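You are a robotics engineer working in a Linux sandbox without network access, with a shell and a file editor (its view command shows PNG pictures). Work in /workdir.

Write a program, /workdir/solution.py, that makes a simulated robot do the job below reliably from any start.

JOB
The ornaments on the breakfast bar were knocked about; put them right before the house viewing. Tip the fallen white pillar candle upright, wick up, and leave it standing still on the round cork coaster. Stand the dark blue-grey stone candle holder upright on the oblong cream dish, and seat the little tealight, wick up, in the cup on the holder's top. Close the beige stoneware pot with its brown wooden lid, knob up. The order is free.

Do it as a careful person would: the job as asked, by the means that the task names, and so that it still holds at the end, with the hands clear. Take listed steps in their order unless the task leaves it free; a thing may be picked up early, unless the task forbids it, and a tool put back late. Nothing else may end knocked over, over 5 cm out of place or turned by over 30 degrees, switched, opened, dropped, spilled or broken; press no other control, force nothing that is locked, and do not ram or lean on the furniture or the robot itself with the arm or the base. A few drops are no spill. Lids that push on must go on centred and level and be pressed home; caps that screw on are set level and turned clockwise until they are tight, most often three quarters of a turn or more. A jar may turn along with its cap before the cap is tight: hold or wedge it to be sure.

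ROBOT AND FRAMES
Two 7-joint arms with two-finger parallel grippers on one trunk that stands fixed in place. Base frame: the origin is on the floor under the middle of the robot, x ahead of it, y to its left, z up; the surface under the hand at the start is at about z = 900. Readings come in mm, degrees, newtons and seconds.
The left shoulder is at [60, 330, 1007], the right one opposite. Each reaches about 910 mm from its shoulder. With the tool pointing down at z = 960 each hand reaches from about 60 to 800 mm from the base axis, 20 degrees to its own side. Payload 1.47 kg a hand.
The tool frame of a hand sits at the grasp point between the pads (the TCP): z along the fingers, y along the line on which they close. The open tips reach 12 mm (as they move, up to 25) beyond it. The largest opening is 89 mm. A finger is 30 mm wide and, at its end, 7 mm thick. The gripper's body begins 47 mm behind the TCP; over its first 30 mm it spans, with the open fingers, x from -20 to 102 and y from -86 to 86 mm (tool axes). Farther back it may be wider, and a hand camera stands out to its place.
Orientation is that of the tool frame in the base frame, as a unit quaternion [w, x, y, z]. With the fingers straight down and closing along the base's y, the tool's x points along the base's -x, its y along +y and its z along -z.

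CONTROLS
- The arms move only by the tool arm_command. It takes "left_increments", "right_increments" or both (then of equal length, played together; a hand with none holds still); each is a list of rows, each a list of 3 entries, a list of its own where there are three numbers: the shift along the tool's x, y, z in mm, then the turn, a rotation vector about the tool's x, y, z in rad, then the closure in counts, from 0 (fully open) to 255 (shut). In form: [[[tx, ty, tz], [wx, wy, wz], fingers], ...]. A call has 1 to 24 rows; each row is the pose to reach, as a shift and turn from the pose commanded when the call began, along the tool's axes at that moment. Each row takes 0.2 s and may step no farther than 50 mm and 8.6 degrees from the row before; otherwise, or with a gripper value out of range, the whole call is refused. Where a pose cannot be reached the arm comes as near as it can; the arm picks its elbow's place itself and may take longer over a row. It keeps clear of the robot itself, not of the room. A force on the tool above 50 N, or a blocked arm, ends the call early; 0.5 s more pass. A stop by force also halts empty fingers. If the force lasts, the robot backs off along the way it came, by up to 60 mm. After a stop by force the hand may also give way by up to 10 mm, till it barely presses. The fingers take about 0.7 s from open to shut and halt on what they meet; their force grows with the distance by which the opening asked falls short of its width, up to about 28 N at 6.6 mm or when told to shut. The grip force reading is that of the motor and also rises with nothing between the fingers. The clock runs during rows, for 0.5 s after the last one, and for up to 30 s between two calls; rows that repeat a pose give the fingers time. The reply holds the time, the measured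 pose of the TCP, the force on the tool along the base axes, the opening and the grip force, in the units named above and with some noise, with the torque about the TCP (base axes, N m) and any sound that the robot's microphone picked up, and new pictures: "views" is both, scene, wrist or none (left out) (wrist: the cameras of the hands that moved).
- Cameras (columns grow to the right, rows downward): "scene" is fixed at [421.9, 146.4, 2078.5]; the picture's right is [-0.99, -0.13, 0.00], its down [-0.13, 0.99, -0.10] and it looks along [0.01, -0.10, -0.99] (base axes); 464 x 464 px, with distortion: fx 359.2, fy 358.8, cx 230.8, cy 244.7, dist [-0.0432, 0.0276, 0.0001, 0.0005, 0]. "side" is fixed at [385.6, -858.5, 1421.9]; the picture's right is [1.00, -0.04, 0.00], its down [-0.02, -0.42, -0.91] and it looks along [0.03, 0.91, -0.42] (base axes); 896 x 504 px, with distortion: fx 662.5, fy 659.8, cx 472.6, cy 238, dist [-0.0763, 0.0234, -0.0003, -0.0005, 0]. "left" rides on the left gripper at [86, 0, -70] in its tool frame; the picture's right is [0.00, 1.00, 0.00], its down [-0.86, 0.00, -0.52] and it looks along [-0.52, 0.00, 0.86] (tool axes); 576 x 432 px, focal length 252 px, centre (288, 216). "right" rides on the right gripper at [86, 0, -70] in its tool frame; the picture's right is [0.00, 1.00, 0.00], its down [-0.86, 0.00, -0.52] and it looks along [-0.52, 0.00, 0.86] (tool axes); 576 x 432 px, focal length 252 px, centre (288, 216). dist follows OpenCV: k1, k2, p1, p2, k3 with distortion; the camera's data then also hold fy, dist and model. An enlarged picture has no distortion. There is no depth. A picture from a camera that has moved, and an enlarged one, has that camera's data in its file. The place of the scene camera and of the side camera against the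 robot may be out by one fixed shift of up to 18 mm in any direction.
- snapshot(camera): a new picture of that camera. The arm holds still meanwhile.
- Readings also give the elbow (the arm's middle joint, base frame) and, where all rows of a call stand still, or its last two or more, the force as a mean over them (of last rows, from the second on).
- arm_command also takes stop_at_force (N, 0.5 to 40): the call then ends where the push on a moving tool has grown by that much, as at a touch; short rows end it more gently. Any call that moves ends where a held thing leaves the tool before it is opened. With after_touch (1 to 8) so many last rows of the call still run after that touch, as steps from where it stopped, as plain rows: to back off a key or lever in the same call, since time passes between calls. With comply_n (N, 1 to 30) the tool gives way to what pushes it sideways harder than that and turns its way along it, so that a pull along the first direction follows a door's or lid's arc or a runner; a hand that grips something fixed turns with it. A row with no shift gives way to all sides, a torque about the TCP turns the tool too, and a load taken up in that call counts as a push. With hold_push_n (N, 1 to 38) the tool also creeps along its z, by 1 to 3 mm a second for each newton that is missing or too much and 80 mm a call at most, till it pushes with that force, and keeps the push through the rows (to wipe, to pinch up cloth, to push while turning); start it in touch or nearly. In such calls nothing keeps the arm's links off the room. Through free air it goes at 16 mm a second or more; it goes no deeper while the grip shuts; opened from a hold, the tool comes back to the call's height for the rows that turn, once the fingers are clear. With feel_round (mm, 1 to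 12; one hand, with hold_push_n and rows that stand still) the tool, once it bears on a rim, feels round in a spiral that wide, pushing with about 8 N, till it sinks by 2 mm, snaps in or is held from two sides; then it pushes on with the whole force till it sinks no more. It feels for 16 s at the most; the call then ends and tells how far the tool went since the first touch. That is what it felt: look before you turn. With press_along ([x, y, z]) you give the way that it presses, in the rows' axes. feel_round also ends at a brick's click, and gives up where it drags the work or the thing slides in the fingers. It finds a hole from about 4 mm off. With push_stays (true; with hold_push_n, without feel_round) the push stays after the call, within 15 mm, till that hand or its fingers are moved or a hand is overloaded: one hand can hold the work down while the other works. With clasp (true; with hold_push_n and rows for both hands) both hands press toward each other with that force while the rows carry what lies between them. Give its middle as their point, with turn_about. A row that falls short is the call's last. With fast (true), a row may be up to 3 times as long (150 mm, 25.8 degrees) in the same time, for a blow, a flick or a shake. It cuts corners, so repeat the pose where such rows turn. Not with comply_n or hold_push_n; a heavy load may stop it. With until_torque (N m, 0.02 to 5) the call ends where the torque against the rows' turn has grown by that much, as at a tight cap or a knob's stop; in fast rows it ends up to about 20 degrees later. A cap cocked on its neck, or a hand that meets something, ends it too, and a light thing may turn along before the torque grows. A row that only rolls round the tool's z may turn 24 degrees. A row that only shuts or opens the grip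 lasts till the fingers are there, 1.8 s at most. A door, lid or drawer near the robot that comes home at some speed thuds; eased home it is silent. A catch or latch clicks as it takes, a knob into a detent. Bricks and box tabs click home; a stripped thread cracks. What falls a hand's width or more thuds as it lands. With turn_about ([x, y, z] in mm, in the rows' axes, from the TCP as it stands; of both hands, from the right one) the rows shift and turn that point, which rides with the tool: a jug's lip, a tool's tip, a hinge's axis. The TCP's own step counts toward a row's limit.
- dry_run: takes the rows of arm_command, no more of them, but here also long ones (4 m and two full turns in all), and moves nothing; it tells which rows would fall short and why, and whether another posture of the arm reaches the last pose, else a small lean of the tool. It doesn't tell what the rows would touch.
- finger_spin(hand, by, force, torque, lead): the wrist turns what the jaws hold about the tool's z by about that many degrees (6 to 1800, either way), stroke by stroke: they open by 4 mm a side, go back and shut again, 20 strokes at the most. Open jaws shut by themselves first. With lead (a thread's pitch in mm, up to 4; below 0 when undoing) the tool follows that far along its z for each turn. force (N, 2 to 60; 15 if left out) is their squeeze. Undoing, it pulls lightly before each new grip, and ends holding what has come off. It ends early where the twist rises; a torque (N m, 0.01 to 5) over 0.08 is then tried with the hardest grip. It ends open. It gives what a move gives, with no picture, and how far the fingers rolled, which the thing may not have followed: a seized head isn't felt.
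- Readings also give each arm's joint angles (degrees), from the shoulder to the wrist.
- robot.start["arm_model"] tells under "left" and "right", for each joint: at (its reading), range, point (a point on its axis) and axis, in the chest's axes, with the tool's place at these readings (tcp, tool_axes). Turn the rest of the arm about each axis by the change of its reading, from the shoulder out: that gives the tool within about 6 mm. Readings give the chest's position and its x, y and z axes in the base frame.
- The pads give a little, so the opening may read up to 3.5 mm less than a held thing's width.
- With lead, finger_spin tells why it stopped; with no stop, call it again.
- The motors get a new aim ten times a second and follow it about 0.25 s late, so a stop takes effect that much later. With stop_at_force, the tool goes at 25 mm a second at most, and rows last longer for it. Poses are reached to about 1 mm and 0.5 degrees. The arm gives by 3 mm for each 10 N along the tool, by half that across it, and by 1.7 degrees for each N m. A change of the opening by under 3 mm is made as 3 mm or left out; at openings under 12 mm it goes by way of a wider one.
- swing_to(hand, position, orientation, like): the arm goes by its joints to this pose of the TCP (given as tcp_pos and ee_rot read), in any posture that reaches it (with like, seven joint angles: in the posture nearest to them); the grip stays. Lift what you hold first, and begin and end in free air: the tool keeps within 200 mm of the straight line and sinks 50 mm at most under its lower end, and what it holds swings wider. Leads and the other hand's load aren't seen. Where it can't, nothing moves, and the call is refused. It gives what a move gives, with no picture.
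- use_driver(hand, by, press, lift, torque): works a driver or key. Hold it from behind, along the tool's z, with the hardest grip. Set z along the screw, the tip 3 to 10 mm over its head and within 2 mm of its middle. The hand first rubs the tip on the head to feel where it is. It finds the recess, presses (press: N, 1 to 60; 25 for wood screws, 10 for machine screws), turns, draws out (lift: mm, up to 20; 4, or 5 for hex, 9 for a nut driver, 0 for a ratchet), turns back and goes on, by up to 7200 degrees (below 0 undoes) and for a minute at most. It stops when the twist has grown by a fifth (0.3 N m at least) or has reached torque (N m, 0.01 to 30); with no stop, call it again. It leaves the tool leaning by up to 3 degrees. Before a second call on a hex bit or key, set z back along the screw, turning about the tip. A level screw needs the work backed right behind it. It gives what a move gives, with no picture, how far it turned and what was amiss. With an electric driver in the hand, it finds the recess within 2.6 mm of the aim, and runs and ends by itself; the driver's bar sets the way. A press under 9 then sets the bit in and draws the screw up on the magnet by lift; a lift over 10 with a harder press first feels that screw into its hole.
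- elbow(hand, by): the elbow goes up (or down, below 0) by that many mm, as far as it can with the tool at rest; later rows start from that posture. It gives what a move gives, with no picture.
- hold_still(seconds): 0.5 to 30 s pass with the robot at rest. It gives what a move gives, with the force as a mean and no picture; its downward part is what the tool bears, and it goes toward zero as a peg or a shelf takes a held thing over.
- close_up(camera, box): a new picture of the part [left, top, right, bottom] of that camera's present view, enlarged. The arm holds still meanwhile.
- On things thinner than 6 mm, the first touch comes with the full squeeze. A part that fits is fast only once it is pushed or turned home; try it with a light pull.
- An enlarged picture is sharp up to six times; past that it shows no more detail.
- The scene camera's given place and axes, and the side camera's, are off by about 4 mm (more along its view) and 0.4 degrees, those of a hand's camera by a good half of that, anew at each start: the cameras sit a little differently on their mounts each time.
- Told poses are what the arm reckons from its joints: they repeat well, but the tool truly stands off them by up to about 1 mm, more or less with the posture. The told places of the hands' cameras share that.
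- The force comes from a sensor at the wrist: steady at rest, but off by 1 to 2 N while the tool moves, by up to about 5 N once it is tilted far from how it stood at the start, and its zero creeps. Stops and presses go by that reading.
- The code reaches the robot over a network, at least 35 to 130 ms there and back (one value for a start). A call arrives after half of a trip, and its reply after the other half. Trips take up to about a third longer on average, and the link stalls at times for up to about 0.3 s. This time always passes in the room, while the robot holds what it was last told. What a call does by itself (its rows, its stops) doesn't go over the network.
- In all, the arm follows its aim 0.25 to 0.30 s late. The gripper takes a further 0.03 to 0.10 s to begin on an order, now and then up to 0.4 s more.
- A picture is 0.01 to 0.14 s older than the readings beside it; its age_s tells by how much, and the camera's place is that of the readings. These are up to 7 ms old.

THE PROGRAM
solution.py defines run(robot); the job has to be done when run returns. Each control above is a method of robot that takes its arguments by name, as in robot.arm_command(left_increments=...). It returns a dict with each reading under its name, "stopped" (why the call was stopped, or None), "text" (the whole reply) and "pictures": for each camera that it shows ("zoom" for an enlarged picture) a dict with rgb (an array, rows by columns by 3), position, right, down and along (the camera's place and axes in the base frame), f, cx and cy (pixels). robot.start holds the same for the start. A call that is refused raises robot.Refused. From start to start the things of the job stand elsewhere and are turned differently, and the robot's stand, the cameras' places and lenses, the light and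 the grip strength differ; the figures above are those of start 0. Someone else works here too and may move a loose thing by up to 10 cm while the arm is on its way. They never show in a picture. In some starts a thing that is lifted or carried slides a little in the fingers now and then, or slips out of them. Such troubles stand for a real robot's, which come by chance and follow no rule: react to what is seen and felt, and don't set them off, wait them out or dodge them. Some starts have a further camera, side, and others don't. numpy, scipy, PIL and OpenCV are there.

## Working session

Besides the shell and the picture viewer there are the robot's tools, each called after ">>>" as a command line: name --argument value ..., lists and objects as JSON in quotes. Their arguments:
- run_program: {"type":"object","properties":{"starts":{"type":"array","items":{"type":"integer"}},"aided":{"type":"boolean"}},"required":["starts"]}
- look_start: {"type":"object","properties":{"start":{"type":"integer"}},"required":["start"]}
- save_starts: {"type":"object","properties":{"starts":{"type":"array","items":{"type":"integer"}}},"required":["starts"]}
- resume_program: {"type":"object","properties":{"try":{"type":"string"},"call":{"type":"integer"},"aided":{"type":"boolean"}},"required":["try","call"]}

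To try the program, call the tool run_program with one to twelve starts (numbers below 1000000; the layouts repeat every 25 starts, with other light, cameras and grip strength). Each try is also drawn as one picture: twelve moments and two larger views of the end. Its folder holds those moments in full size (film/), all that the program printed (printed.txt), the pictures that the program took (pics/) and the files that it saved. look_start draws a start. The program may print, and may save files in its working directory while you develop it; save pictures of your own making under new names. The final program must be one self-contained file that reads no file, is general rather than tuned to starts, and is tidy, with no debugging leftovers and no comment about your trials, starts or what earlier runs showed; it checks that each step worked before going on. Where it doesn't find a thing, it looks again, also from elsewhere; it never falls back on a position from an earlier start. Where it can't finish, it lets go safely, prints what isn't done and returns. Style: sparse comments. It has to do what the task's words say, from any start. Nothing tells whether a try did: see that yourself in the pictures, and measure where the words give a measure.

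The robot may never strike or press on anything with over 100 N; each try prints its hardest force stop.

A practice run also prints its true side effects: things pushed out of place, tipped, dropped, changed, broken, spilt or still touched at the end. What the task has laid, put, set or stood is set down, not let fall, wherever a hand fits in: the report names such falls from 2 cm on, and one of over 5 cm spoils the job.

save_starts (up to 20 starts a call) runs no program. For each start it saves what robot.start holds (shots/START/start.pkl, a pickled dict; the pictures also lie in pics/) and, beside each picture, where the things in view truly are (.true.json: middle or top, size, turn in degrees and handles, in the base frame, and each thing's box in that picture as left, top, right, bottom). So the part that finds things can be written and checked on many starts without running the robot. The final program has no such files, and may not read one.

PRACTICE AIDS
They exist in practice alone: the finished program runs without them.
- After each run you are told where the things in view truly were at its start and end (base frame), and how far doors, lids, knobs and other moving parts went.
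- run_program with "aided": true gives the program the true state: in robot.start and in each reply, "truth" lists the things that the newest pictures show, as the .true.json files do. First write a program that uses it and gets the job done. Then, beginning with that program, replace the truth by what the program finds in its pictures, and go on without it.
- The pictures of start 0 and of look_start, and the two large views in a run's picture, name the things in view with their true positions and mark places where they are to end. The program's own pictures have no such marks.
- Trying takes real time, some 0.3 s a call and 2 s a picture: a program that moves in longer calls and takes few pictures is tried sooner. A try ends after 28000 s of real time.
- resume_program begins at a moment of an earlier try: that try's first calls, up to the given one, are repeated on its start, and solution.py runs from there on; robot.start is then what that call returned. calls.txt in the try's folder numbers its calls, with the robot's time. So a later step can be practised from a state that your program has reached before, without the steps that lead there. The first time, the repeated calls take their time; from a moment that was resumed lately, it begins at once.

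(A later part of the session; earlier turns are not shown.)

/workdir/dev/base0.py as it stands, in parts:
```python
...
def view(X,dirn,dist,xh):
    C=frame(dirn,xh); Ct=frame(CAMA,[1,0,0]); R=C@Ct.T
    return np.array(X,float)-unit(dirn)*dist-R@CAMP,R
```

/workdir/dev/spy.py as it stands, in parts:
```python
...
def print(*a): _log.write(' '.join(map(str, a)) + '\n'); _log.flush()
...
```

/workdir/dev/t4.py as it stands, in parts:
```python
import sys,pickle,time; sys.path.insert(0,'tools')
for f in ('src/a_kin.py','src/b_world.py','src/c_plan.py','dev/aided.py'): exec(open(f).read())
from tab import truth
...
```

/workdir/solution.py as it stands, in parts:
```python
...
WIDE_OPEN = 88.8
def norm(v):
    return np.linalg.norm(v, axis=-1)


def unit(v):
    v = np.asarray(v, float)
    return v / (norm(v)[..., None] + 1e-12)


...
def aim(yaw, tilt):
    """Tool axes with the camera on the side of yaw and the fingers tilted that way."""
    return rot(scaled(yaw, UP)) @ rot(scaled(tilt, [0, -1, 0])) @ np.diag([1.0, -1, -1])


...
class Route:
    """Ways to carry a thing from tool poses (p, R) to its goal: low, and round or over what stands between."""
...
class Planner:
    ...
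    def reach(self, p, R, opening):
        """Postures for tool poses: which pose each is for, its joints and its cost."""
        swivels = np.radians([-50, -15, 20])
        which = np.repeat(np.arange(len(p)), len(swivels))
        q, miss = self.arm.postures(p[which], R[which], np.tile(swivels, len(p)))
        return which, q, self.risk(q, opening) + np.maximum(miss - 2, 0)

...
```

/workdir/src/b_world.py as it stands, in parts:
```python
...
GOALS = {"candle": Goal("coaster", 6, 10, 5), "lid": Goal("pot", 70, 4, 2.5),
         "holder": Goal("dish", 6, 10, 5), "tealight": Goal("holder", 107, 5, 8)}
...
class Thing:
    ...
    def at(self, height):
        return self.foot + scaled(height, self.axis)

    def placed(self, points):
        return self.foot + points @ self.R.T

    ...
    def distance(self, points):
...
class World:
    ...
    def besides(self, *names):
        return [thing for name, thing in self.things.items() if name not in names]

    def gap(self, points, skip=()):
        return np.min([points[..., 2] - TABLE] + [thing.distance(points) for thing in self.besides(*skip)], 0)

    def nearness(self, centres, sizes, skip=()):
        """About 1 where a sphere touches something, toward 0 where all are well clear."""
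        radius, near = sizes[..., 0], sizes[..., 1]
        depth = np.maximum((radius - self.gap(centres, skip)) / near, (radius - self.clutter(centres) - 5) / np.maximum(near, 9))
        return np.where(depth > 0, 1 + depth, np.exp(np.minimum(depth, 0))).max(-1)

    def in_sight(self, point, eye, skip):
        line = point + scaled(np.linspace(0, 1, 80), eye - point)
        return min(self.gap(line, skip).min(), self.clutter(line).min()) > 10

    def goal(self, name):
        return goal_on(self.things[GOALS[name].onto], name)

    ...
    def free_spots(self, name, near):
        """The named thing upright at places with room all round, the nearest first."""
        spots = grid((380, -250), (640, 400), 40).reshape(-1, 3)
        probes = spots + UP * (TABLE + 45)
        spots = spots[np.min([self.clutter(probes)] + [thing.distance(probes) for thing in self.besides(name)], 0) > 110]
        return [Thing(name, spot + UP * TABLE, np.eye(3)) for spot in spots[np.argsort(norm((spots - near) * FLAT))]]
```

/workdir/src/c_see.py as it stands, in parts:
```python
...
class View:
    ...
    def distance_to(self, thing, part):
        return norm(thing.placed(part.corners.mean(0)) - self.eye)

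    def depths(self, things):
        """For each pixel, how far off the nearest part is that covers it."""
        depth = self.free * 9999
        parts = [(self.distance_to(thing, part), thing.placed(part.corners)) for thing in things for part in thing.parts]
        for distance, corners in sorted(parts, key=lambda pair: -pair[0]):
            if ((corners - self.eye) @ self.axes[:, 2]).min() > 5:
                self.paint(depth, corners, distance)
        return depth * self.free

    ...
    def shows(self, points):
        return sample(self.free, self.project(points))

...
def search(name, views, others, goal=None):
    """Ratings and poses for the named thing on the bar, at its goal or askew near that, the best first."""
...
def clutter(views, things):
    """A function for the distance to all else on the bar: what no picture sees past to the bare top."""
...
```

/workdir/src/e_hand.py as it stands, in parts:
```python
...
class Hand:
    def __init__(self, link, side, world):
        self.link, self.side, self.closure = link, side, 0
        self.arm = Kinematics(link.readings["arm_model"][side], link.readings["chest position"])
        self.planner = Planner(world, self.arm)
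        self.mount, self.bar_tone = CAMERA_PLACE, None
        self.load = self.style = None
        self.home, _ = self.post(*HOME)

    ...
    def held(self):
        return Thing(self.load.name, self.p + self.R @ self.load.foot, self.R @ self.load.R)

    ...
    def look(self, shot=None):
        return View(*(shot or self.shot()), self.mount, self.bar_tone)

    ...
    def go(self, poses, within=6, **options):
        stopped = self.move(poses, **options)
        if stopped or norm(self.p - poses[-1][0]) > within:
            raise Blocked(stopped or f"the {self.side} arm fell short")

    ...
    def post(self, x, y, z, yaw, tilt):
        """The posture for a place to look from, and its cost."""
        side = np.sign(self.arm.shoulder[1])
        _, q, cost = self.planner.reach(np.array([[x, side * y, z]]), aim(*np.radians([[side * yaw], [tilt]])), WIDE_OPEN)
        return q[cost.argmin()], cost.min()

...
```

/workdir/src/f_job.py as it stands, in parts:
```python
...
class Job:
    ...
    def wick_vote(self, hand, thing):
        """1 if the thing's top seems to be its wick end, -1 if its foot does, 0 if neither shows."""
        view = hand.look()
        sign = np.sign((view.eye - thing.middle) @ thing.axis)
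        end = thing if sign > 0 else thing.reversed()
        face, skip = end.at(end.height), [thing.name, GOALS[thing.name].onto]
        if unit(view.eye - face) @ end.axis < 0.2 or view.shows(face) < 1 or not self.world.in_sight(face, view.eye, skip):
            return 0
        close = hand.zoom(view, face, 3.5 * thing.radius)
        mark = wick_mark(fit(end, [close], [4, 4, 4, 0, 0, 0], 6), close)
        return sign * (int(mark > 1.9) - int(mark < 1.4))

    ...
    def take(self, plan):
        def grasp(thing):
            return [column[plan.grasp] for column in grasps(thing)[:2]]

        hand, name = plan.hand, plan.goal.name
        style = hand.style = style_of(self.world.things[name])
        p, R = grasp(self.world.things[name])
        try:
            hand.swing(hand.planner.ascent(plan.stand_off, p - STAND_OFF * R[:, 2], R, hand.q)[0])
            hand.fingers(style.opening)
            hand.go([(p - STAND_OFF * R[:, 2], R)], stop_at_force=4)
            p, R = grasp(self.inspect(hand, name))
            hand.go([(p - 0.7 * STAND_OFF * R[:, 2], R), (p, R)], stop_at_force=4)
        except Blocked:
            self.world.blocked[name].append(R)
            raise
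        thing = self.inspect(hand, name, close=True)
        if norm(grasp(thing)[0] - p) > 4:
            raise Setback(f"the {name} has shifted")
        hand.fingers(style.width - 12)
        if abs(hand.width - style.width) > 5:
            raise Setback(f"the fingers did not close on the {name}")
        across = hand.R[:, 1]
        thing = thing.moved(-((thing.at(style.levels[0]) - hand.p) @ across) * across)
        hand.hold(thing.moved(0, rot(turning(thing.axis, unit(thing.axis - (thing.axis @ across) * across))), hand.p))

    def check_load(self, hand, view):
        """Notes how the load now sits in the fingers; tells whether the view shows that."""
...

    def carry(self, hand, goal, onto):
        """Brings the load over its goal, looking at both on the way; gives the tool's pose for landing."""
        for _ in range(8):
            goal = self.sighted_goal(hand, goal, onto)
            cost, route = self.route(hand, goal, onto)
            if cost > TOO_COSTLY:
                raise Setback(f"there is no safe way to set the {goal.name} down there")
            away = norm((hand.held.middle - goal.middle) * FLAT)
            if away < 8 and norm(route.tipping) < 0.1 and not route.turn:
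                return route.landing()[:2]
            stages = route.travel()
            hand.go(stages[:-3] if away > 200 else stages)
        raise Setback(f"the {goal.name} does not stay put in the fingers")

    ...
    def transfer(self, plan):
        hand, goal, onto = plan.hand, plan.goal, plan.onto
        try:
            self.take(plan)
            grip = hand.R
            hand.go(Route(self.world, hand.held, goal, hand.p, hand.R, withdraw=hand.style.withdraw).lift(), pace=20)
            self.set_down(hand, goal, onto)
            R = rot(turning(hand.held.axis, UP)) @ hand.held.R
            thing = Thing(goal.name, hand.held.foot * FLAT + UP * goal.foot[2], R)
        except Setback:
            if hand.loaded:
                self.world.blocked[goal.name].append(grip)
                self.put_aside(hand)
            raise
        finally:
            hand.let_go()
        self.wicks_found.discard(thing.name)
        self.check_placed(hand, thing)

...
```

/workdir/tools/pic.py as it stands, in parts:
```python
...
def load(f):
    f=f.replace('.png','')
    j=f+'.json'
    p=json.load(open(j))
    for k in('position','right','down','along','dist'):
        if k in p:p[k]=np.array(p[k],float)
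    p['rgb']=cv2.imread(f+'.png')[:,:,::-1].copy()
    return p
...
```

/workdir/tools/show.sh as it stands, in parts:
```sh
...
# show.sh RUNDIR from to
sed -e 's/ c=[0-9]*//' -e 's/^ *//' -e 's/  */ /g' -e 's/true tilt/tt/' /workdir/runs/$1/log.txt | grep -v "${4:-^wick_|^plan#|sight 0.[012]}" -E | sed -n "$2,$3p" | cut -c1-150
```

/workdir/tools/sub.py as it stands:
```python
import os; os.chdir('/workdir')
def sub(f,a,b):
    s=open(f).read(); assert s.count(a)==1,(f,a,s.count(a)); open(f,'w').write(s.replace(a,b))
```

```bash
cd /workdir && mkdir -p old/src5 && cp src/* old/src5/ && cat > /tmp/e1.py <<'EOF'
exec(open('tools/sub.py').read())
sub('src/f_job.py', '''    def carry(self, hand, goal, onto):
''', '''    def convey(self, hand, stages):
        """Goes through the stages in short legs, and ends early where the load is seen to have shifted."""
        sat, leg = hand.load.middle, []
        for p, R, middle, _ in stages:
            if leg and norm(middle - hand.held.middle) > 68:
                hand.go(leg, within=25)
                self.check_load(hand, hand.look())
                if norm(hand.load.middle - sat) > 6:
                    return
                leg = []
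            leg.append((p, R))
        hand.go(leg)

    def carry(self, hand, goal, onto):
''')
sub('src/f_job.py', "hand.go(stages[:-3] if away > 200 else stages)", "self.convey(hand, stages[:-3] if away > 200 else stages)")
sub('src/f_job.py', '''        face, skip = end.at(end.height), [thing.name, GOALS[thing.name].onto]
        if unit(view.eye - face) @ end.axis < 0.2 or view.shows(face) < 1 or not self.world.in_sight(face, view.eye, skip):
            return 0
''', '''        face = end.at(end.height)
        clear = self.world.in_sight(face, view.eye, [thing.name, GOALS[thing.name].onto])
        if not clear or view.shows(face) < 1 or unit(view.eye - face) @ end.axis < 0.2:
            return 0
''')
sub('src/f_job.py', '''            self.take(plan)
            grip = hand.R
            hand.go(Route(''', '''            self.take(plan)
            hand.go(Route(''')
sub('src/f_job.py', '''                self.world.blocked[goal.name].append(grip)
''', '''                self.world.blocked[goal.name].append(hand.grasp_axes)
''')
sub('src/f_job.py', '''        across = hand.R[:, 1]
''', '''        hand.grasp_axes, across = hand.R, hand.R[:, 1]
''')
sub('src/e_hand.py', "self.load = self.style = None", "self.load = self.style = self.grasp_axes = None")
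sub('src/e_hand.py', '''        _, q, cost = self.planner.reach(np.array([[x, side * y, z]]), aim(*np.radians([[side * yaw], [tilt]])), WIDE_OPEN)
''', '''        p, R = np.array([[x, side * y, z]]), aim(*np.radians([[side * yaw], [tilt]]))
        _, q, cost = self.planner.reach(p, R, WIDE_OPEN)
''')
sub('src/b_world.py', '''        depth = np.maximum((radius - self.gap(centres, skip)) / near, (radius - self.clutter(centres) - 5) / np.maximum(near, 9))
''', '''        in_clutter = (radius - self.clutter(centres) - 5) / np.maximum(near, 9)
        depth = np.maximum((radius - self.gap(centres, skip)) / near, in_clutter)
''')
sub('src/b_world.py', '''        spots = spots[np.min([self.clutter(probes)] + [thing.distance(probes) for thing in self.besides(name)], 0) > 110]
''', '''        room = np.min([self.clutter(probes)] + [thing.distance(probes) for thing in self.besides(name)], 0)
        spots = spots[room > 110]
''')
sub('src/c_see.py', '''        parts = [(self.distance_to(thing, part), thing.placed(part.corners)) for thing in things for part in thing.parts]
''', '''        parts = [(self.distance_to(thing, part), thing.placed(part.corners))
                 for thing in things for part in thing.parts]
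''')
EOF
python /tmp/e1.py && ./build.sh && awk 'length>120{print FILENAME": "FNR": "length}' solution.py; python -m pyflakes solution.py 2>&1 | head; python - <<'EOF'
import ast,re
s=open('/workdir/solution.py').read()
t=ast.parse(s)
names=[n.name for n in ast.walk(t) if isinstance(n,(ast.FunctionDef,ast.ClassDef))]+[x.id for n in t.body if isinstance(n,ast.Assign) for g in n.targets for x in ast.walk(g) if isinstance(x,ast.Name)]
print([n for n in names if len(re.findall(r'\b'+n+r'\b',s))<2])
EOF
./build.sh dev/spy.py
```

```text
1360 solution.py
python3.13: No module named pyflakes
[]
1438 solution.py
```

>>> run_program --starts '[65,55,70,71,72,73,74,75,76,77,78,79]' --aided true

```text
start 65: the simulator could not run this start; take another

start 55: the program ran to its end; ended at 663 s after 258 calls; force stops 0; side effects: tealight tipped; tealight was dropped, not set down; picture: runs/025_start55/film.png
truly, at the start (base frame, mm): pillar candle middle [556.0, 55.0, 934.0], turned -2.0 degrees; coaster middle [677.0, 177.0, 903.0], turned -172.0 degrees; stone candle holder middle [684.0, -322.0, 962.0], turned -68.0 degrees; butter dish middle [348.0, -172.0, 908.0], turned 103.0 degrees; tealight middle [470.0, 348.0, 908.0], turned 17.0 degrees; candle holder cup top [684.0, -322.0, 1007.0], turned -90.0 degrees; wooden lid middle [550.0, -85.0, 916.0], turned -89.0 degrees; stoneware pot middle [425.0, 212.0, 937.0], turned 144.0 degrees; leaf bunch middle [750.0, -370.0, 1092.0], turned -90.0 degrees
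truly, at the end (base frame, mm): pillar candle middle [678.0, 177.0, 965.0], turned -104.0 degrees; coaster middle [676.0, 176.0, 903.0], turned -172.0 degrees; stone candle holder middle [348.0, -172.0, 968.0], turned -72.0 degrees; butter dish middle [348.0, -172.0, 908.0], turned 103.0 degrees; tealight middle [342.0, -98.0, 925.0], turned 155.0 degrees; candle holder cup top [348.0, -172.0, 1013.0], turned -94.0 degrees; wooden lid middle [425.0, 211.0, 986.0], turned -90.0 degrees; stoneware pot middle [425.0, 212.0, 937.0], turned 144.0 degrees; leaf bunch middle [750.0, -370.0, 1092.0], turned -90.0 degrees; teaspoon middle [615.0, 510.0, 907.0], turned -82.0 degrees
Not done: the tealight is not upright in its place on the holder. setbacks 2

start 70: the program ran to its end; ended at 483 s after 214 calls; force stops 0; side effects: none; picture: runs/025_start70/film.png
truly, at the start (base frame, mm): pillar candle middle [556.0, -45.0, 934.0], turned -2.0 degrees; coaster middle [612.0, 69.0, 903.0], turned -92.0 degrees; stone candle holder middle [684.0, -422.0, 962.0], turned -68.0 degrees; butter dish middle [389.0, -98.0, 908.0], turned 115.0 degrees; tealight middle [368.0, 189.0, 908.0], turned 31.0 degrees; candle holder cup top [684.0, -422.0, 1007.0], turned -90.0 degrees; wooden lid middle [550.0, -185.0, 916.0], turned -89.0 degrees; stoneware pot middle [404.0, 356.0, 937.0], turned 166.0 degrees
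truly, at the end (base frame, mm): pillar candle middle [612.0, 69.0, 965.0], turned -127.0 degrees; coaster middle [612.0, 69.0, 903.0], turned -92.0 degrees; stone candle holder middle [389.0, -95.0, 968.0], turned 0.0 degrees; butter dish middle [389.0, -98.0, 908.0], turned 115.0 degrees; tealight middle [389.0, -95.0, 1022.0], turned 30.0 degrees; candle holder cup top [389.0, -95.0, 1013.0], turned -22.0 degrees; wooden lid middle [404.0, 356.0, 986.0], turned -89.0 degrees; stoneware pot middle [404.0, 356.0, 937.0], turned 166.0 degrees; leaf bunch middle [750.0, -470.0, 1092.0], turned -90.0 degrees; sugar bowl lid middle [680.0, 520.0, 976.0], turned -90.0 degrees; teaspoon middle [615.0, 410.0, 907.0], turned -82.0 degrees
truly, parts that move: kettle switch turns from 0 (shut) to 14 (open) degrees: 0 at the start, 0 to 0 on the way, 0 at the end
All is in place. setbacks 1

start 71: the simulator could not run this start; take another

start 72: the program ran to its end; ended at 431 s after 197 calls; force stops 0; side effects: none; picture: runs/025_start72/film.png
truly, at the start (base frame, mm): pillar candle middle [556.0, -45.0, 934.0], turned -2.0 degrees; coaster middle [576.0, 146.0, 903.0], turned -152.0 degrees; stone candle holder middle [684.0, -422.0, 962.0], turned -68.0 degrees; butter dish middle [310.0, -110.0, 908.0], turned -57.0 degrees; tealight middle [626.0, -15.0, 908.0], turned -57.0 degrees; candle holder cup top [684.0, -422.0, 1007.0], turned -90.0 degrees; wooden lid middle [550.0, -185.0, 916.0], turned -89.0 degrees; stoneware pot middle [416.0, 188.0, 937.0], turned 86.0 degrees; mug middle [720.0, 230.0, 947.0], turned -120.0 degrees; teaspoon middle [615.0, 410.0, 907.0], turned -82.0 degrees
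truly, at the end (base frame, mm): pillar candle middle [577.0, 148.0, 965.0], turned -104.0 degrees; coaster middle [576.0, 146.0, 903.0], turned -152.0 degrees; stone candle holder middle [310.0, -109.0, 968.0], turned 22.0 degrees; butter dish middle [310.0, -110.0, 908.0], turned -57.0 degrees; tealight middle [309.0, -109.0, 1022.0], turned -63.0 degrees; candle holder cup top [310.0, -109.0, 1013.0], turned 0.0 degrees; wooden lid middle [417.0, 188.0, 986.0], turned 12.0 degrees; stoneware pot middle [416.0, 188.0, 937.0], turned 86.0 degrees; leaf bunch middle [750.0, -470.0, 1092.0], turned -90.0 degrees; sugar bowl lid middle [680.0, 520.0, 976.0], turned -90.0 degrees; teaspoon middle [615.0, 410.0, 907.0], turned -82.0 degrees
All is in place. setbacks 0

start 73: the program ran to its end; ended at 712 s after 287 calls; force stops 0; side effects: none; picture: runs/025_start73/film.png
truly, at the start (base frame, mm): pillar candle middle [634.0, -1.0, 934.0], turned -2.0 degrees; coaster middle [488.0, 487.0, 903.0], turned -164.0 degrees; stone candle holder middle [734.0, -372.0, 962.0], turned -68.0 degrees; butter dish middle [363.0, -81.0, 908.0], turned -12.0 degrees; tealight middle [495.0, 12.0, 908.0], turned 179.0 degrees; candle holder cup top [734.0, -372.0, 1007.0], turned -90.0 degrees; wooden lid middle [600.0, -135.0, 916.0], turned -89.0 degrees; stoneware pot middle [319.0, 149.0, 937.0], turned -175.0 degrees
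truly, at the end (base frame, mm): pillar candle middle [488.0, 487.0, 965.0], turned -34.0 degrees; coaster middle [488.0, 486.0, 903.0], turned -164.0 degrees; stone candle holder middle [363.0, -82.0, 968.0], turned -8.0 degrees; butter dish middle [363.0, -81.0, 908.0], turned -12.0 degrees; tealight middle [363.0, -82.0, 1022.0], turned 174.0 degrees; candle holder cup top [363.0, -82.0, 1013.0], turned -30.0 degrees; wooden lid middle [320.0, 150.0, 986.0], turned -96.0 degrees; stoneware pot middle [319.0, 149.0, 937.0], turned -175.0 degrees; leaf bunch middle [800.0, -420.0, 1092.0], turned -90.0 degrees
truly, parts that move: kettle switch turns from 0 (shut) to 14 (open) degrees: 0 at the start, 0 to 0 on the way, 0 at the end
All is in place. setbacks 3

start 74: the program ran to its end; ended at 384 s after 193 calls; force stops 0; side effects: none; picture: runs/025_start74/film.png
truly, at the start (base frame, mm): pillar candle middle [556.0, -45.0, 934.0], turned -2.0 degrees; coaster middle [505.0, 474.0, 903.0], turned -45.0 degrees; stone candle holder middle [684.0, -422.0, 962.0], turned -68.0 degrees; butter dish middle [380.0, -186.0, 908.0], turned 149.0 degrees; tealight middle [610.0, -49.0, 908.0], turned 19.0 degrees; candle holder cup top [684.0, -422.0, 1007.0], turned -90.0 degrees; wooden lid middle [550.0, -185.0, 916.0], turned -89.0 degrees; stoneware pot middle [412.0, 36.0, 937.0], turned -79.0 degrees
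truly, at the end (base frame, mm): pillar candle middle [506.0, 474.0, 965.0], turned -81.0 degrees; coaster middle [505.0, 474.0, 903.0], turned -45.0 degrees; stone candle holder middle [380.0, -188.0, 968.0], turned 2.0 degrees; butter dish middle [380.0, -186.0, 908.0], turned 149.0 degrees; tealight middle [381.0, -187.0, 1022.0], turned 17.0 degrees; candle holder cup top [380.0, -188.0, 1013.0], turned -20.0 degrees; wooden lid middle [412.0, 36.0, 986.0], turned -89.0 degrees; stoneware pot middle [412.0, 36.0, 937.0], turned -79.0 degrees; leaf bunch middle [750.0, -470.0, 1092.0], turned -90.0 degrees; sugar bowl lid middle [680.0, 520.0, 976.0], turned -90.0 degrees; teaspoon middle [615.0, 410.0, 907.0], turned -82.0 degrees
truly, parts that move: kettle switch turns from 0 (shut) to 14 (open) degrees: 0 at the start, 0 to 0 on the way, 0 at the end
All is in place. setbacks 0

start 75: the program ran to its end; ended at 388 s after 195 calls; force stops 0; side effects: none; picture: runs/025_start75/film.png
truly, at the start (base frame, mm): pillar candle middle [556.0, 56.0, 934.0], turned -2.0 degrees; coaster middle [458.0, 213.0, 903.0], turned 170.0 degrees; stone candle holder middle [684.0, -322.0, 962.0], turned -68.0 degrees; butter dish middle [307.0, -149.0, 908.0], turned 74.0 degrees; tealight middle [346.0, 290.0, 908.0], turned -75.0 degrees; candle holder cup top [684.0, -322.0, 1007.0], turned -90.0 degrees; wooden lid middle [550.0, -85.0, 916.0], turned -89.0 degrees; stoneware pot middle [441.0, 467.0, 937.0], turned -152.0 degrees
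truly, at the end (base frame, mm): pillar candle middle [459.0, 214.0, 965.0], turned -82.0 degrees; coaster middle [458.0, 213.0, 903.0], turned 170.0 degrees; stone candle holder middle [308.0, -149.0, 968.0], turned -63.0 degrees; butter dish middle [307.0, -149.0, 908.0], turned 74.0 degrees; tealight middle [308.0, -150.0, 1022.0], turned -75.0 degrees; candle holder cup top [308.0, -149.0, 1013.0], turned -85.0 degrees; wooden lid middle [441.0, 468.0, 986.0], turned -90.0 degrees; stoneware pot middle [441.0, 467.0, 937.0], turned -152.0 degrees; leaf bunch middle [750.0, -370.0, 1092.0], turned -90.0 degrees; teaspoon middle [615.0, 510.0, 907.0], turned -82.0 degrees
All is in place. setbacks 0

start 76: the program ran to its end; ended at 431 s after 206 calls; force stops 0; side effects: none; picture: runs/025_start76/film.png
truly, at the start (base frame, mm): pillar candle middle [607.0, -1.0, 934.0], turned 0.0 degrees; coaster middle [516.0, 287.0, 903.0], turned -167.0 degrees; stone candle holder middle [684.0, -372.0, 962.0], turned -68.0 degrees; butter dish middle [357.0, -94.0, 908.0], turned 53.0 degrees; tealight middle [446.0, 24.0, 908.0], turned -145.0 degrees; candle holder cup top [684.0, -372.0, 1007.0], turned -90.0 degrees; wooden lid middle [550.0, -135.0, 916.0], turned -89.0 degrees; stoneware pot middle [315.0, 427.0, 937.0], turned 35.0 degrees
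truly, at the end (base frame, mm): pillar candle middle [516.0, 286.0, 965.0], turned 1.0 degrees; coaster middle [516.0, 286.0, 903.0], turned -168.0 degrees; stone candle holder middle [357.0, -92.0, 968.0], turned -91.0 degrees; butter dish middle [357.0, -94.0, 908.0], turned 53.0 degrees; tealight middle [357.0, -92.0, 1022.0], turned -148.0 degrees; candle holder cup top [357.0, -92.0, 1013.0], turned -113.0 degrees; wooden lid middle [314.0, 428.0, 986.0], turned -90.0 degrees; stoneware pot middle [315.0, 427.0, 937.0], turned 35.0 degrees; leaf bunch middle [750.0, -420.0, 1092.0], turned -90.0 degrees; teaspoon middle [615.0, 460.0, 907.0], turned -82.0 degrees
truly, parts that move: kettle switch turns from 0 (shut) to 14 (open) degrees: 0 at the start, 0 to 0 on the way, 0 at the end
All is in place. setbacks 0

start 77: the program ran to its end; ended at 494 s after 210 calls; force stops 0; side effects: none; picture: runs/025_start77/film.png
truly, at the start (base frame, mm): pillar candle middle [606.0, 5.0, 934.0], turned -2.0 degrees; coaster middle [536.0, 274.0, 903.0], turned -134.0 degrees; stone candle holder middle [734.0, -372.0, 962.0], turned -68.0 degrees; butter dish middle [474.0, -104.0, 908.0], turned -91.0 degrees; tealight middle [708.0, -18.0, 908.0], turned -140.0 degrees; candle holder cup top [734.0, -372.0, 1007.0], turned -90.0 degrees; wooden lid middle [600.0, -135.0, 916.0], turned -89.0 degrees; stoneware pot middle [386.0, 224.0, 937.0], turned 97.0 degrees
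truly, at the end (base frame, mm): pillar candle middle [536.0, 273.0, 965.0], turned -82.0 degrees; coaster middle [536.0, 273.0, 903.0], turned -134.0 degrees; stone candle holder middle [473.0, -104.0, 968.0], turned -3.0 degrees; butter dish middle [474.0, -104.0, 908.0], turned -91.0 degrees; tealight middle [474.0, -106.0, 1022.0], turned -143.0 degrees; candle holder cup top [473.0, -104.0, 1013.0], turned -25.0 degrees; wooden lid middle [386.0, 224.0, 986.0], turned -82.0 degrees; stoneware pot middle [386.0, 224.0, 937.0], turned 97.0 degrees; leaf bunch middle [800.0, -420.0, 1092.0], turned -90.0 degrees
All is in place. setbacks 1

start 78: the program ran to its end; ended at 442 s after 195 calls; force stops 0; side effects: none; picture: runs/025_start78/film.png
truly, at the start (base frame, mm): pillar candle middle [556.0, -10.0, 948.0], turned -49.0 degrees; coaster middle [471.0, 261.0, 903.0], turned -7.0 degrees; stone candle holder middle [684.0, -372.0, 962.0], turned -68.0 degrees; butter dish middle [500.0, 88.0, 908.0], turned 100.0 degrees; tealight middle [397.0, 362.0, 908.0], turned -39.0 degrees; candle holder cup top [684.0, -372.0, 1007.0], turned -90.0 degrees; wooden lid middle [550.0, -135.0, 916.0], turned -89.0 degrees; stoneware pot middle [283.0, 449.0, 937.0], turned 28.0 degrees
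truly, at the end (base frame, mm): pillar candle middle [472.0, 262.0, 965.0], turned -74.0 degrees; coaster middle [471.0, 260.0, 903.0], turned -7.0 degrees; stone candle holder middle [501.0, 88.0, 968.0], turned -49.0 degrees; butter dish middle [500.0, 88.0, 908.0], turned 100.0 degrees; tealight middle [501.0, 88.0, 1022.0], turned -41.0 degrees; candle holder cup top [501.0, 88.0, 1013.0], turned -71.0 degrees; wooden lid middle [283.0, 449.0, 986.0], turned -89.0 degrees; stoneware pot middle [283.0, 449.0, 937.0], turned 28.0 degrees; leaf bunch middle [750.0, -420.0, 1092.0], turned -90.0 degrees; teaspoon middle [615.0, 460.0, 907.0], turned -82.0 degrees
All is in place. setbacks 0

start 79: the program ran to its end; ended at 356 s after 180 calls; force stops 0; side effects: none; picture: runs/025_start79/film.png
truly, at the start (base frame, mm): pillar candle middle [556.0, -45.0, 934.0], turned -2.0 degrees; coaster middle [655.0, 47.0, 903.0], turned -107.0 degrees; stone candle holder middle [684.0, -422.0, 962.0], turned -68.0 degrees; butter dish middle [333.0, -131.0, 908.0], turned 8.0 degrees; tealight middle [448.0, 32.0, 908.0], turned -113.0 degrees; candle holder cup top [684.0, -422.0, 1007.0], turned -90.0 degrees; wooden lid middle [550.0, -185.0, 916.0], turned -89.0 degrees; stoneware pot middle [498.0, 287.0, 937.0], turned -12.0 degrees
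truly, at the end (base frame, mm): pillar candle middle [654.0, 48.0, 965.0], turned -150.0 degrees; coaster middle [655.0, 47.0, 903.0], turned -107.0 degrees; stone candle holder middle [334.0, -132.0, 968.0], turned 7.0 degrees; butter dish middle [333.0, -131.0, 908.0], turned 8.0 degrees; tealight middle [333.0, -132.0, 1022.0], turned -114.0 degrees; candle holder cup top [334.0, -132.0, 1013.0], turned -15.0 degrees; wooden lid middle [498.0, 288.0, 986.0], turned -90.0 degrees; stoneware pot middle [498.0, 287.0, 937.0], turned -12.0 degrees; leaf bunch middle [750.0, -470.0, 1092.0], turned -90.0 degrees; sugar bowl lid middle [680.0, 520.0, 976.0], turned -90.0 degrees; teaspoon middle [615.0, 410.0, 907.0], turned -82.0 degrees
truly, parts that move: kettle switch turns from 0 (shut) to 14 (open) degrees: 0 at the start, 0 to 0 on the way, 0 at the end
All is in place. setbacks 0
```

```bash
cd /workdir && grep -n "" runs/025_start55/log.txt | sed -e 's/ c=[0-9]*//' -e 's/  */ /g' | awk '/tealight>holder/{f=1} f' | cut -c1-210 | head -70
```

```text
102: plan#67 t=434 tealight>holder left cost 0.3 yaw -45 tilt 0
103:next_plan#67 t=434 == tealight>holder left cost 0.3 yaw -45 tilt 0
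104: rating 0.53 tealight [470.3 346.8 908. ] lean 0.0 ERR [ 0.3 -1.2 0. ] true tilt 0
105: rating 0.51 tealight [470.3 347.2 908.1] lean 0.0 ERR [ 0.3 -0.8 0.1] true tilt 0
106:take#69 t=461 width 37.4 tealight [469.9 346.9 908.1] lean 0.0 ERR [-0.1 -0.1 -0.9] true tilt 0
107:in_grip#70 t=463 0.63 moved 0.3 tealight [469.7 347. 954.6] lean 0.8 ERR [-0.3 -1. -0.4] true tilt 0
108:check_target#70 t=463 0.00 sight 0.00 holder [ 348.5 -172.2 968.1] lean 0.3 ERR [ 0.5 -0.2 0.1] true tilt 0
109:route#70 t=463 cost 0.3 turn 0 margin 22.0 bow 128
110:in_grip#71 t=466 0.66 moved 0.2 tealight [485.9 311.3 994.2] lean 1.2 ERR [ 0.9 -0.7 0.2] true tilt 0
111:in_grip#72 t=468 0.65 moved 0.2 tealight [ 500.4 275.1 1021.2] lean 1.5 ERR [ 0.4 -0.9 0.2] true tilt 0
112:in_grip#73 t=470 0.65 moved 0.1 tealight [ 514. 240. 1031.1] lean 1.0 ERR [-0. -1. 0.1] true tilt 0
113:in_grip#74 t=472 0.64 moved 0.0 tealight [ 526.1 204.8 1020.5] lean 1.2 ERR [ 0.1 -1.2 0.5] true tilt 0
114:in_grip#75 t=474 0.63 moved 0.1 tealight [533. 171.1 998.1] lean 1.3 ERR [-0. -0.9 0.1] true tilt 1
115:in_grip#76 t=476 0.64 moved 4.0 tealight [538.3 137.2 964.9] lean 1.4 ERR [ 0.3 -0.8 -0.1] true tilt 0
116:in_grip#77 t=478 0.61 moved 0.2 tealight [540.2 105.9 938.5] lean 0.9 ERR [ 0.2 -0.1 -0.5] true tilt 1
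117:in_grip#78 t=480 0.61 moved 0.2 tealight [529.9 42.5 926.7] lean 0.8 ERR [-0.1 -1.5 -0.3] true tilt 1
118:in_grip#79 t=483 0.60 moved 0.2 tealight [504.1 -15.5 926.2] lean 0.8 ERR [ 0.1 -0.5 0.2] true tilt 1
119:in_grip#80 t=485 0.61 moved 0.2 tealight [483.6 -43.3 926.6] lean 0.9 ERR [-0.4 -1.3 0.6] true tilt 1
120:in_grip#81 t=487 0.61 moved 0.1 tealight [461.3 -69.5 960.5] lean 0.7 ERR [-0.7 -0.5 0.5] true tilt 1
121:in_grip#82 t=489 0.60 moved 0.2 tealight [ 435.6 -96.2 1014.2] lean 0.7 ERR [-0.4 -1.2 0.2] true tilt 1
122:check_target#82 t=489 0.61 sight 0.79 holder [ 346.5 -171.8 967.5] lean 0.3 ERR [-1.5 0.2 -0.5] true tilt 0
123:route#82 t=489 cost 0.3 turn 0 margin 22.0 bow 0
124: stop: the held thing left the tool [403.7, -124.1, 1086.4] F [0.5, 1.3, 0.1] w 25.6 
125:Setback: stopped in row 5 (left hand): the held thing left the tool
126: confirmed#84 t=502 coas 0.43/3 pot 0.30/1 dish 0.63/1 cand 0.30/3 lid 0.57/1 hold 0.56/1 teal 0.00/6
127: confirmed#90 t=553 coas 0.47/1 pot 0.39/2 dish 0.72/0 cand 0.59/1 lid 0.54/1 hold 0.56/1 teal 0.03/4
128: search#90 t=553 0.24 0.22* 0.20* 0.20* 0.20* 0.17* 0.15* 0.12* 0.09* 0.09* 0.09* 0.08* 0.07* tealight [ 343.8 -105.2 914. ] lean 0.0 ERR [ 1.8 -7.2 -11. ] true tilt 90
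129: confirmed#94 t=580 coas 0.46/1 pot 0.38/2 dish 0.71/0 cand 0.56/1 lid 0.55/1 hold 0.56/1 teal 0.02/0
130: search#94 t=580 0.23 0.21* 0.21* 0.19* 0.18* 0.17* 0.15* 0.08* 0.07* 0.07* 0.06* 0.06* 0.05* tealight [ 400.2 -236.5 913.8] lean 0.0 ERR [ 58.2 -138.5 -11.2] true tilt 90
131:survey#94 t=580 undone tealight
132: confirmed#102 t=635 coas 0.48/1 pot 0.43/1 dish 0.75/0 cand 0.64/1 lid 0.56/1 hold 0.56/1
133: search#102 t=635 0.25 0.22* 0.21* 0.20* 0.20* 0.19* 0.19* 0.10* 0.08* 0.08* 0.08* 0.07* 0.06* tealight [ 343.3 -104.7 914. ] lean 0.0 ERR [ 1.3 -6.7 -11. ] true tilt 90
134: confirmed#106 t=663 coas 0.49/1 pot 0.41/1 dish 0.74/0 cand 0.61/1 lid 0.56/1 hold 0.55/1
135: search#106 t=663 0.22 0.22* 0.21* 0.21* 0.20* 0.19* 0.17* 0.09* 0.09* 0.07* 0.06* 0.06* 0.05* tealight [ 400. -236.9 913.9] lean 0.0 ERR [ 58. -138.9 -11.1] true tilt 90
136:survey#106 t=663 undone tealight
137:Not done: the tealight is not upright in its place on the holder.
```

View /workdir/runs/025_start55/film.png

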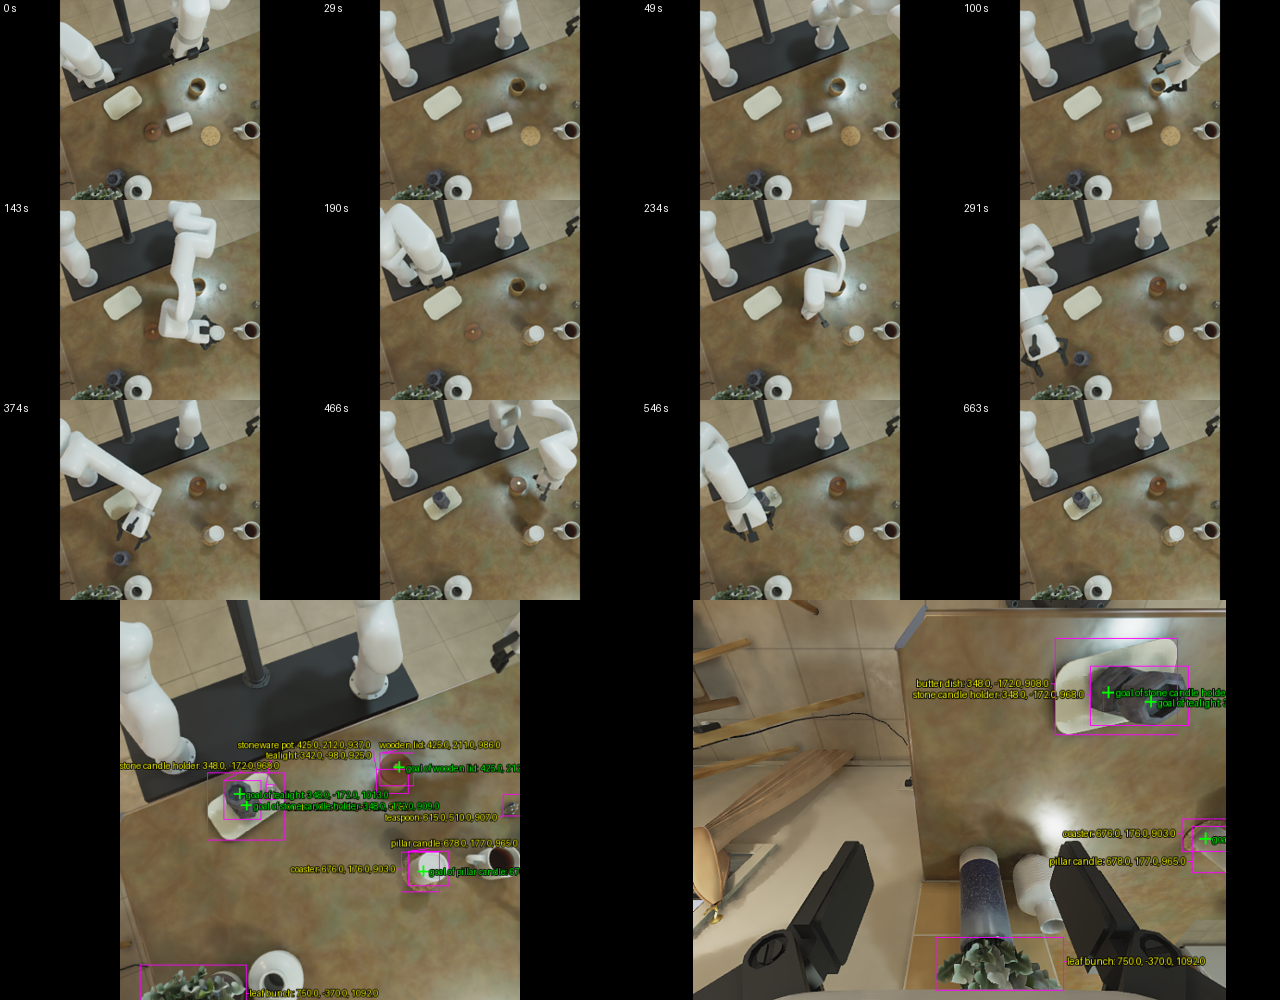

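```bash
cd /workdir && python - <<'EOF'
import glob,re,os
from collections import Counter
takes=Counter()
for d in sorted(glob.glob('runs/0*_start*')):
    if not os.path.exists(d+'/log.txt') or d[5:8] in('019','020','021','022','023'): continue
    name=None
    for l in open(d+'/log.txt'):
        m=re.search(r'take#\d+ t=(\d+) c=\d+ width ([\d.]+) (\w+)',l)
        if m: t0,name=int(m[1]),m[3]; takes[name]+=1; t=t0
        m=re.search(r'in_grip#\d+ t=(\d+) c=\d+ ([\d.-]+) moved ([\d.]+) (\w+) \[([^\]]*)\].*ERR \[([^\]]*)\]',l)
        if m:
            t=int(m[1])
            if float(m[3])>2.2 and name in('tealight','lid'): print(d[5:],name,'slid',m[3],'rating',m[2],'z',m[5].split()[-1],'err',m[6])
        if 'stop: the held thing left' in l or 'has left the fingers' in l:
            print(d[5:],name,'OUT',l.strip()[:90].replace('stop: the held thing left the tool',''))
print(takes)
EOF
grep -h "lower#" runs/02[45]_start*/log.txt runs/018_start*/log.txt | grep tip | sed -e 's/.*c=[0-9]* //' | tr '\n' ';' | cut -c1-2500
```

```text
014_start18 tealight slid 3.9 rating 0.66 z 926.4 err -1.5 -1.1 -3.6
014_start18 tealight slid 5.3 rating 0.31 z 1062.9 err  0.2 -0.9 -1.1
014_start18 tealight slid 4.2 rating 0.41 z 1028.3 err -0.5  1.5 -3.7
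015_start25 lid slid 2.4 rating 0.36 z 1009.1 err  0.2  0.7 -0.9
015_start25 lid slid 2.8 rating 0.40 z 995.4 err  0.3 -1.  -2.6
015_start35 lid slid 3.1 rating 0.33 z 1006.3 err  0.2 -0.2 -3.7
015_start35 lid slid 2.8 rating 0.35 z 1012.9 err  1.1 -0.3 -1.1
015_start35 tealight slid 2.4 rating 0.28 z 1042.6 err  0.2 -0.6  0.6
015_start36 holder OUT  [638.3, -321.8, 1026.2] F [0.3, 1.5, -1.8] w 52.8
015_start36 candle OUT  [631.2, 85.9, 1058.9] F [-0.2, 0.2, 0.7] w 54.4
015_start41 lid OUT  [390.9, 149.8, 970.3] F [-0.4, -0.1, 0.0] w 6.3
015_start41 lid slid 2.6 rating 0.03 z 937.7 err -20.2  71.9  21.7
015_start41 holder OUT Setback: the holder has left the fingers
015_start41 tealight slid 4.2 rating 0.37 z 1040.2 err  1.4 -0.4  0.2
015_start41 tealight slid 5.2 rating 0.32 z 1021.5 err -2.   0.8 -3.5
016_start30 holder OUT  [618.6, -322.3, 1026.5] F [-1.6, 0.0, -0.6] w 52.7
016_start34 lid OUT  [600.4, 46.2, 965.6] F [0.1, -0.2, -0.3] w 6.5
016_start47 lid OUT  [472.5, -82.6, 966.7] F [0.6, 0.6, -0.6] w 6.6
016_start47 holder OUT  [607.3, -422.7, 1029.2] F [0.5, -0.6, 0.2] w 52.8
018_start32 holder OUT  [635.5, -422.0, 1030.0] F [-1.0, 0.5, 0.1] w 55.6
018_start32 tealight OUT  [597.7, -177.6, 956.3] F [-0.2, -0.2, -0.2] w 26.0
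018_start40 holder OUT  [501.1, -30.1, 1028.4] F [-1.3, -0.8, 1.4] w 52.8
018_start52 holder OUT  [668.3, -371.7, 1025.9] F [3.3, -0.3, -1.9] w 52.8
018_start55 candle OUT  [539.7, 67.2, 1050.2] F [-0.4, 0.1, -0.3] w 53.6
018_start55 holder OUT  [595.4, -321.0, 1027.3] F [0.6, -0.1, -0.2] w 52.9
018_start55 holder OUT  [615.5, -273.4, 1026.8] F [0.5, 0.0, 0.0] w 52.9
018_start55 tealight slid 2.3 rating 0.63 z 1015.7 err -1.  -0.1 -0.3
018_start56 holder OUT  [648.7, -370.0, 1026.3] F [0.9, 1.5, -0.6] w 52.8
024_start58 holder OUT  [590.0, -371.4, 1026.0] F [0.0, 1.4, 0.2] w 52.4
025_start55 tealight slid 4.0 rating 0.64 z 964.9 err  0.3 -0.8 -0.1
025_start55 tealight OUT  [403.7, -124.1, 1086.4] F [0.5, 1.3, 0.1] w 25.6
025_start70 holder OUT  [603.5, -420.9, 1025.6] F [-2.6, -0.8, -1.1] w 52.8
025_start70 tealight slid 4.9 rating 0.54 z 1047.4 err  0.1 -0.2  1.4
025_start73 lid OUT  [597.6, 35.6, 966.5] F [-0.3, 0.1, -0.3] w 7.7
025_start73 holder OUT  [645.0, -371.6, 1027.0] F [-2.2, 2.2, 1.0] w 52.5
025_start73 tealight OUT  [460.9, -12.3, 1039.4] F [0.2, -0.1, -0.3] w 25.9
Counter({'holder': 70, 'candle': 63, 'lid': 63, 'tealight': 59})
True foot [ 0.2  0.4 10.2] lean 0.3 tip 0.7;True foot [-0.1  0.8  7.7] lean 0.1 tip 0.3;True foot [ 0.1 -0.1  9.5] lean 0.4 tip 0.8;True foot [ 0.   0.3 11.8] lean 0.3 tip 1.5;True foot [ 0.4  0.  10.6] lean 0.1 tip 1.4;True foot [-0.8 -0.5 10.5] lean 0.5 tip 0.2;True foot [ 0.6 -0.1 11.4] lean 0.4 tip 0.7;True foot [-0.3 -0.3 12.5] lean 0.1 tip 1.5;True foot [-0.5  0.4 12.2] lean 0.4 tip 1.4;True foot [ 0.3  0.  11.2] lean 0.5 tip -0.2;True foot [-0.2  0.3  5.6] lean 0.9 tip -0.4;True foot [-0.4  0.2 10.9] lean 0.4 tip 0.8;True foot [ 0.6 -0.1 10.2] lean 0.5 tip 0.8;True foot [ 0.2  0.3 10.4] lean 0.2 tip 1.5;True foot [ 0.7  0.1 11.6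] lean 0.8 tip 2.8;True foot [0.2 0.5 9.1] lean 0.2 tip 0.6;True foot [ 0.1 -0.  12.7] lean 0.1 tip 0.6;True foot [ 0.2 -0.6 10.3] lean 0.5 tip 1.1;True foot [-0.7 -0.1 11. ] lean 0.5 tip 0.9;True foot [-0.1 -0.2  9.4] lean 0.5 tip 1.2;True foot [-0.3  0.3 10.8] lean 0.3 tip 1.5;True foot [0.6 0.5 9.1] lean 0.5 tip 0.5;True foot [-0.1  0.1 10.5] lean 0.4 tip 0.8;True foot [-0.   0.1 12.4] lean 0.1 tip 0.8;True foot [-0.3 -0.2 10.3] lean 0.6 tip 1.6;True foot [-0.   0.5  9.7] lean 0.1 tip 0.8;True foot [0.2 0.3 7.9] lean 0.6 tip 1.4;True foot [-0.3 -0.2 13.4] lean 0.4 tip 1.4;True foot [ 0.3 -0.   8.3] lean 0.3 tip 0.4;
```

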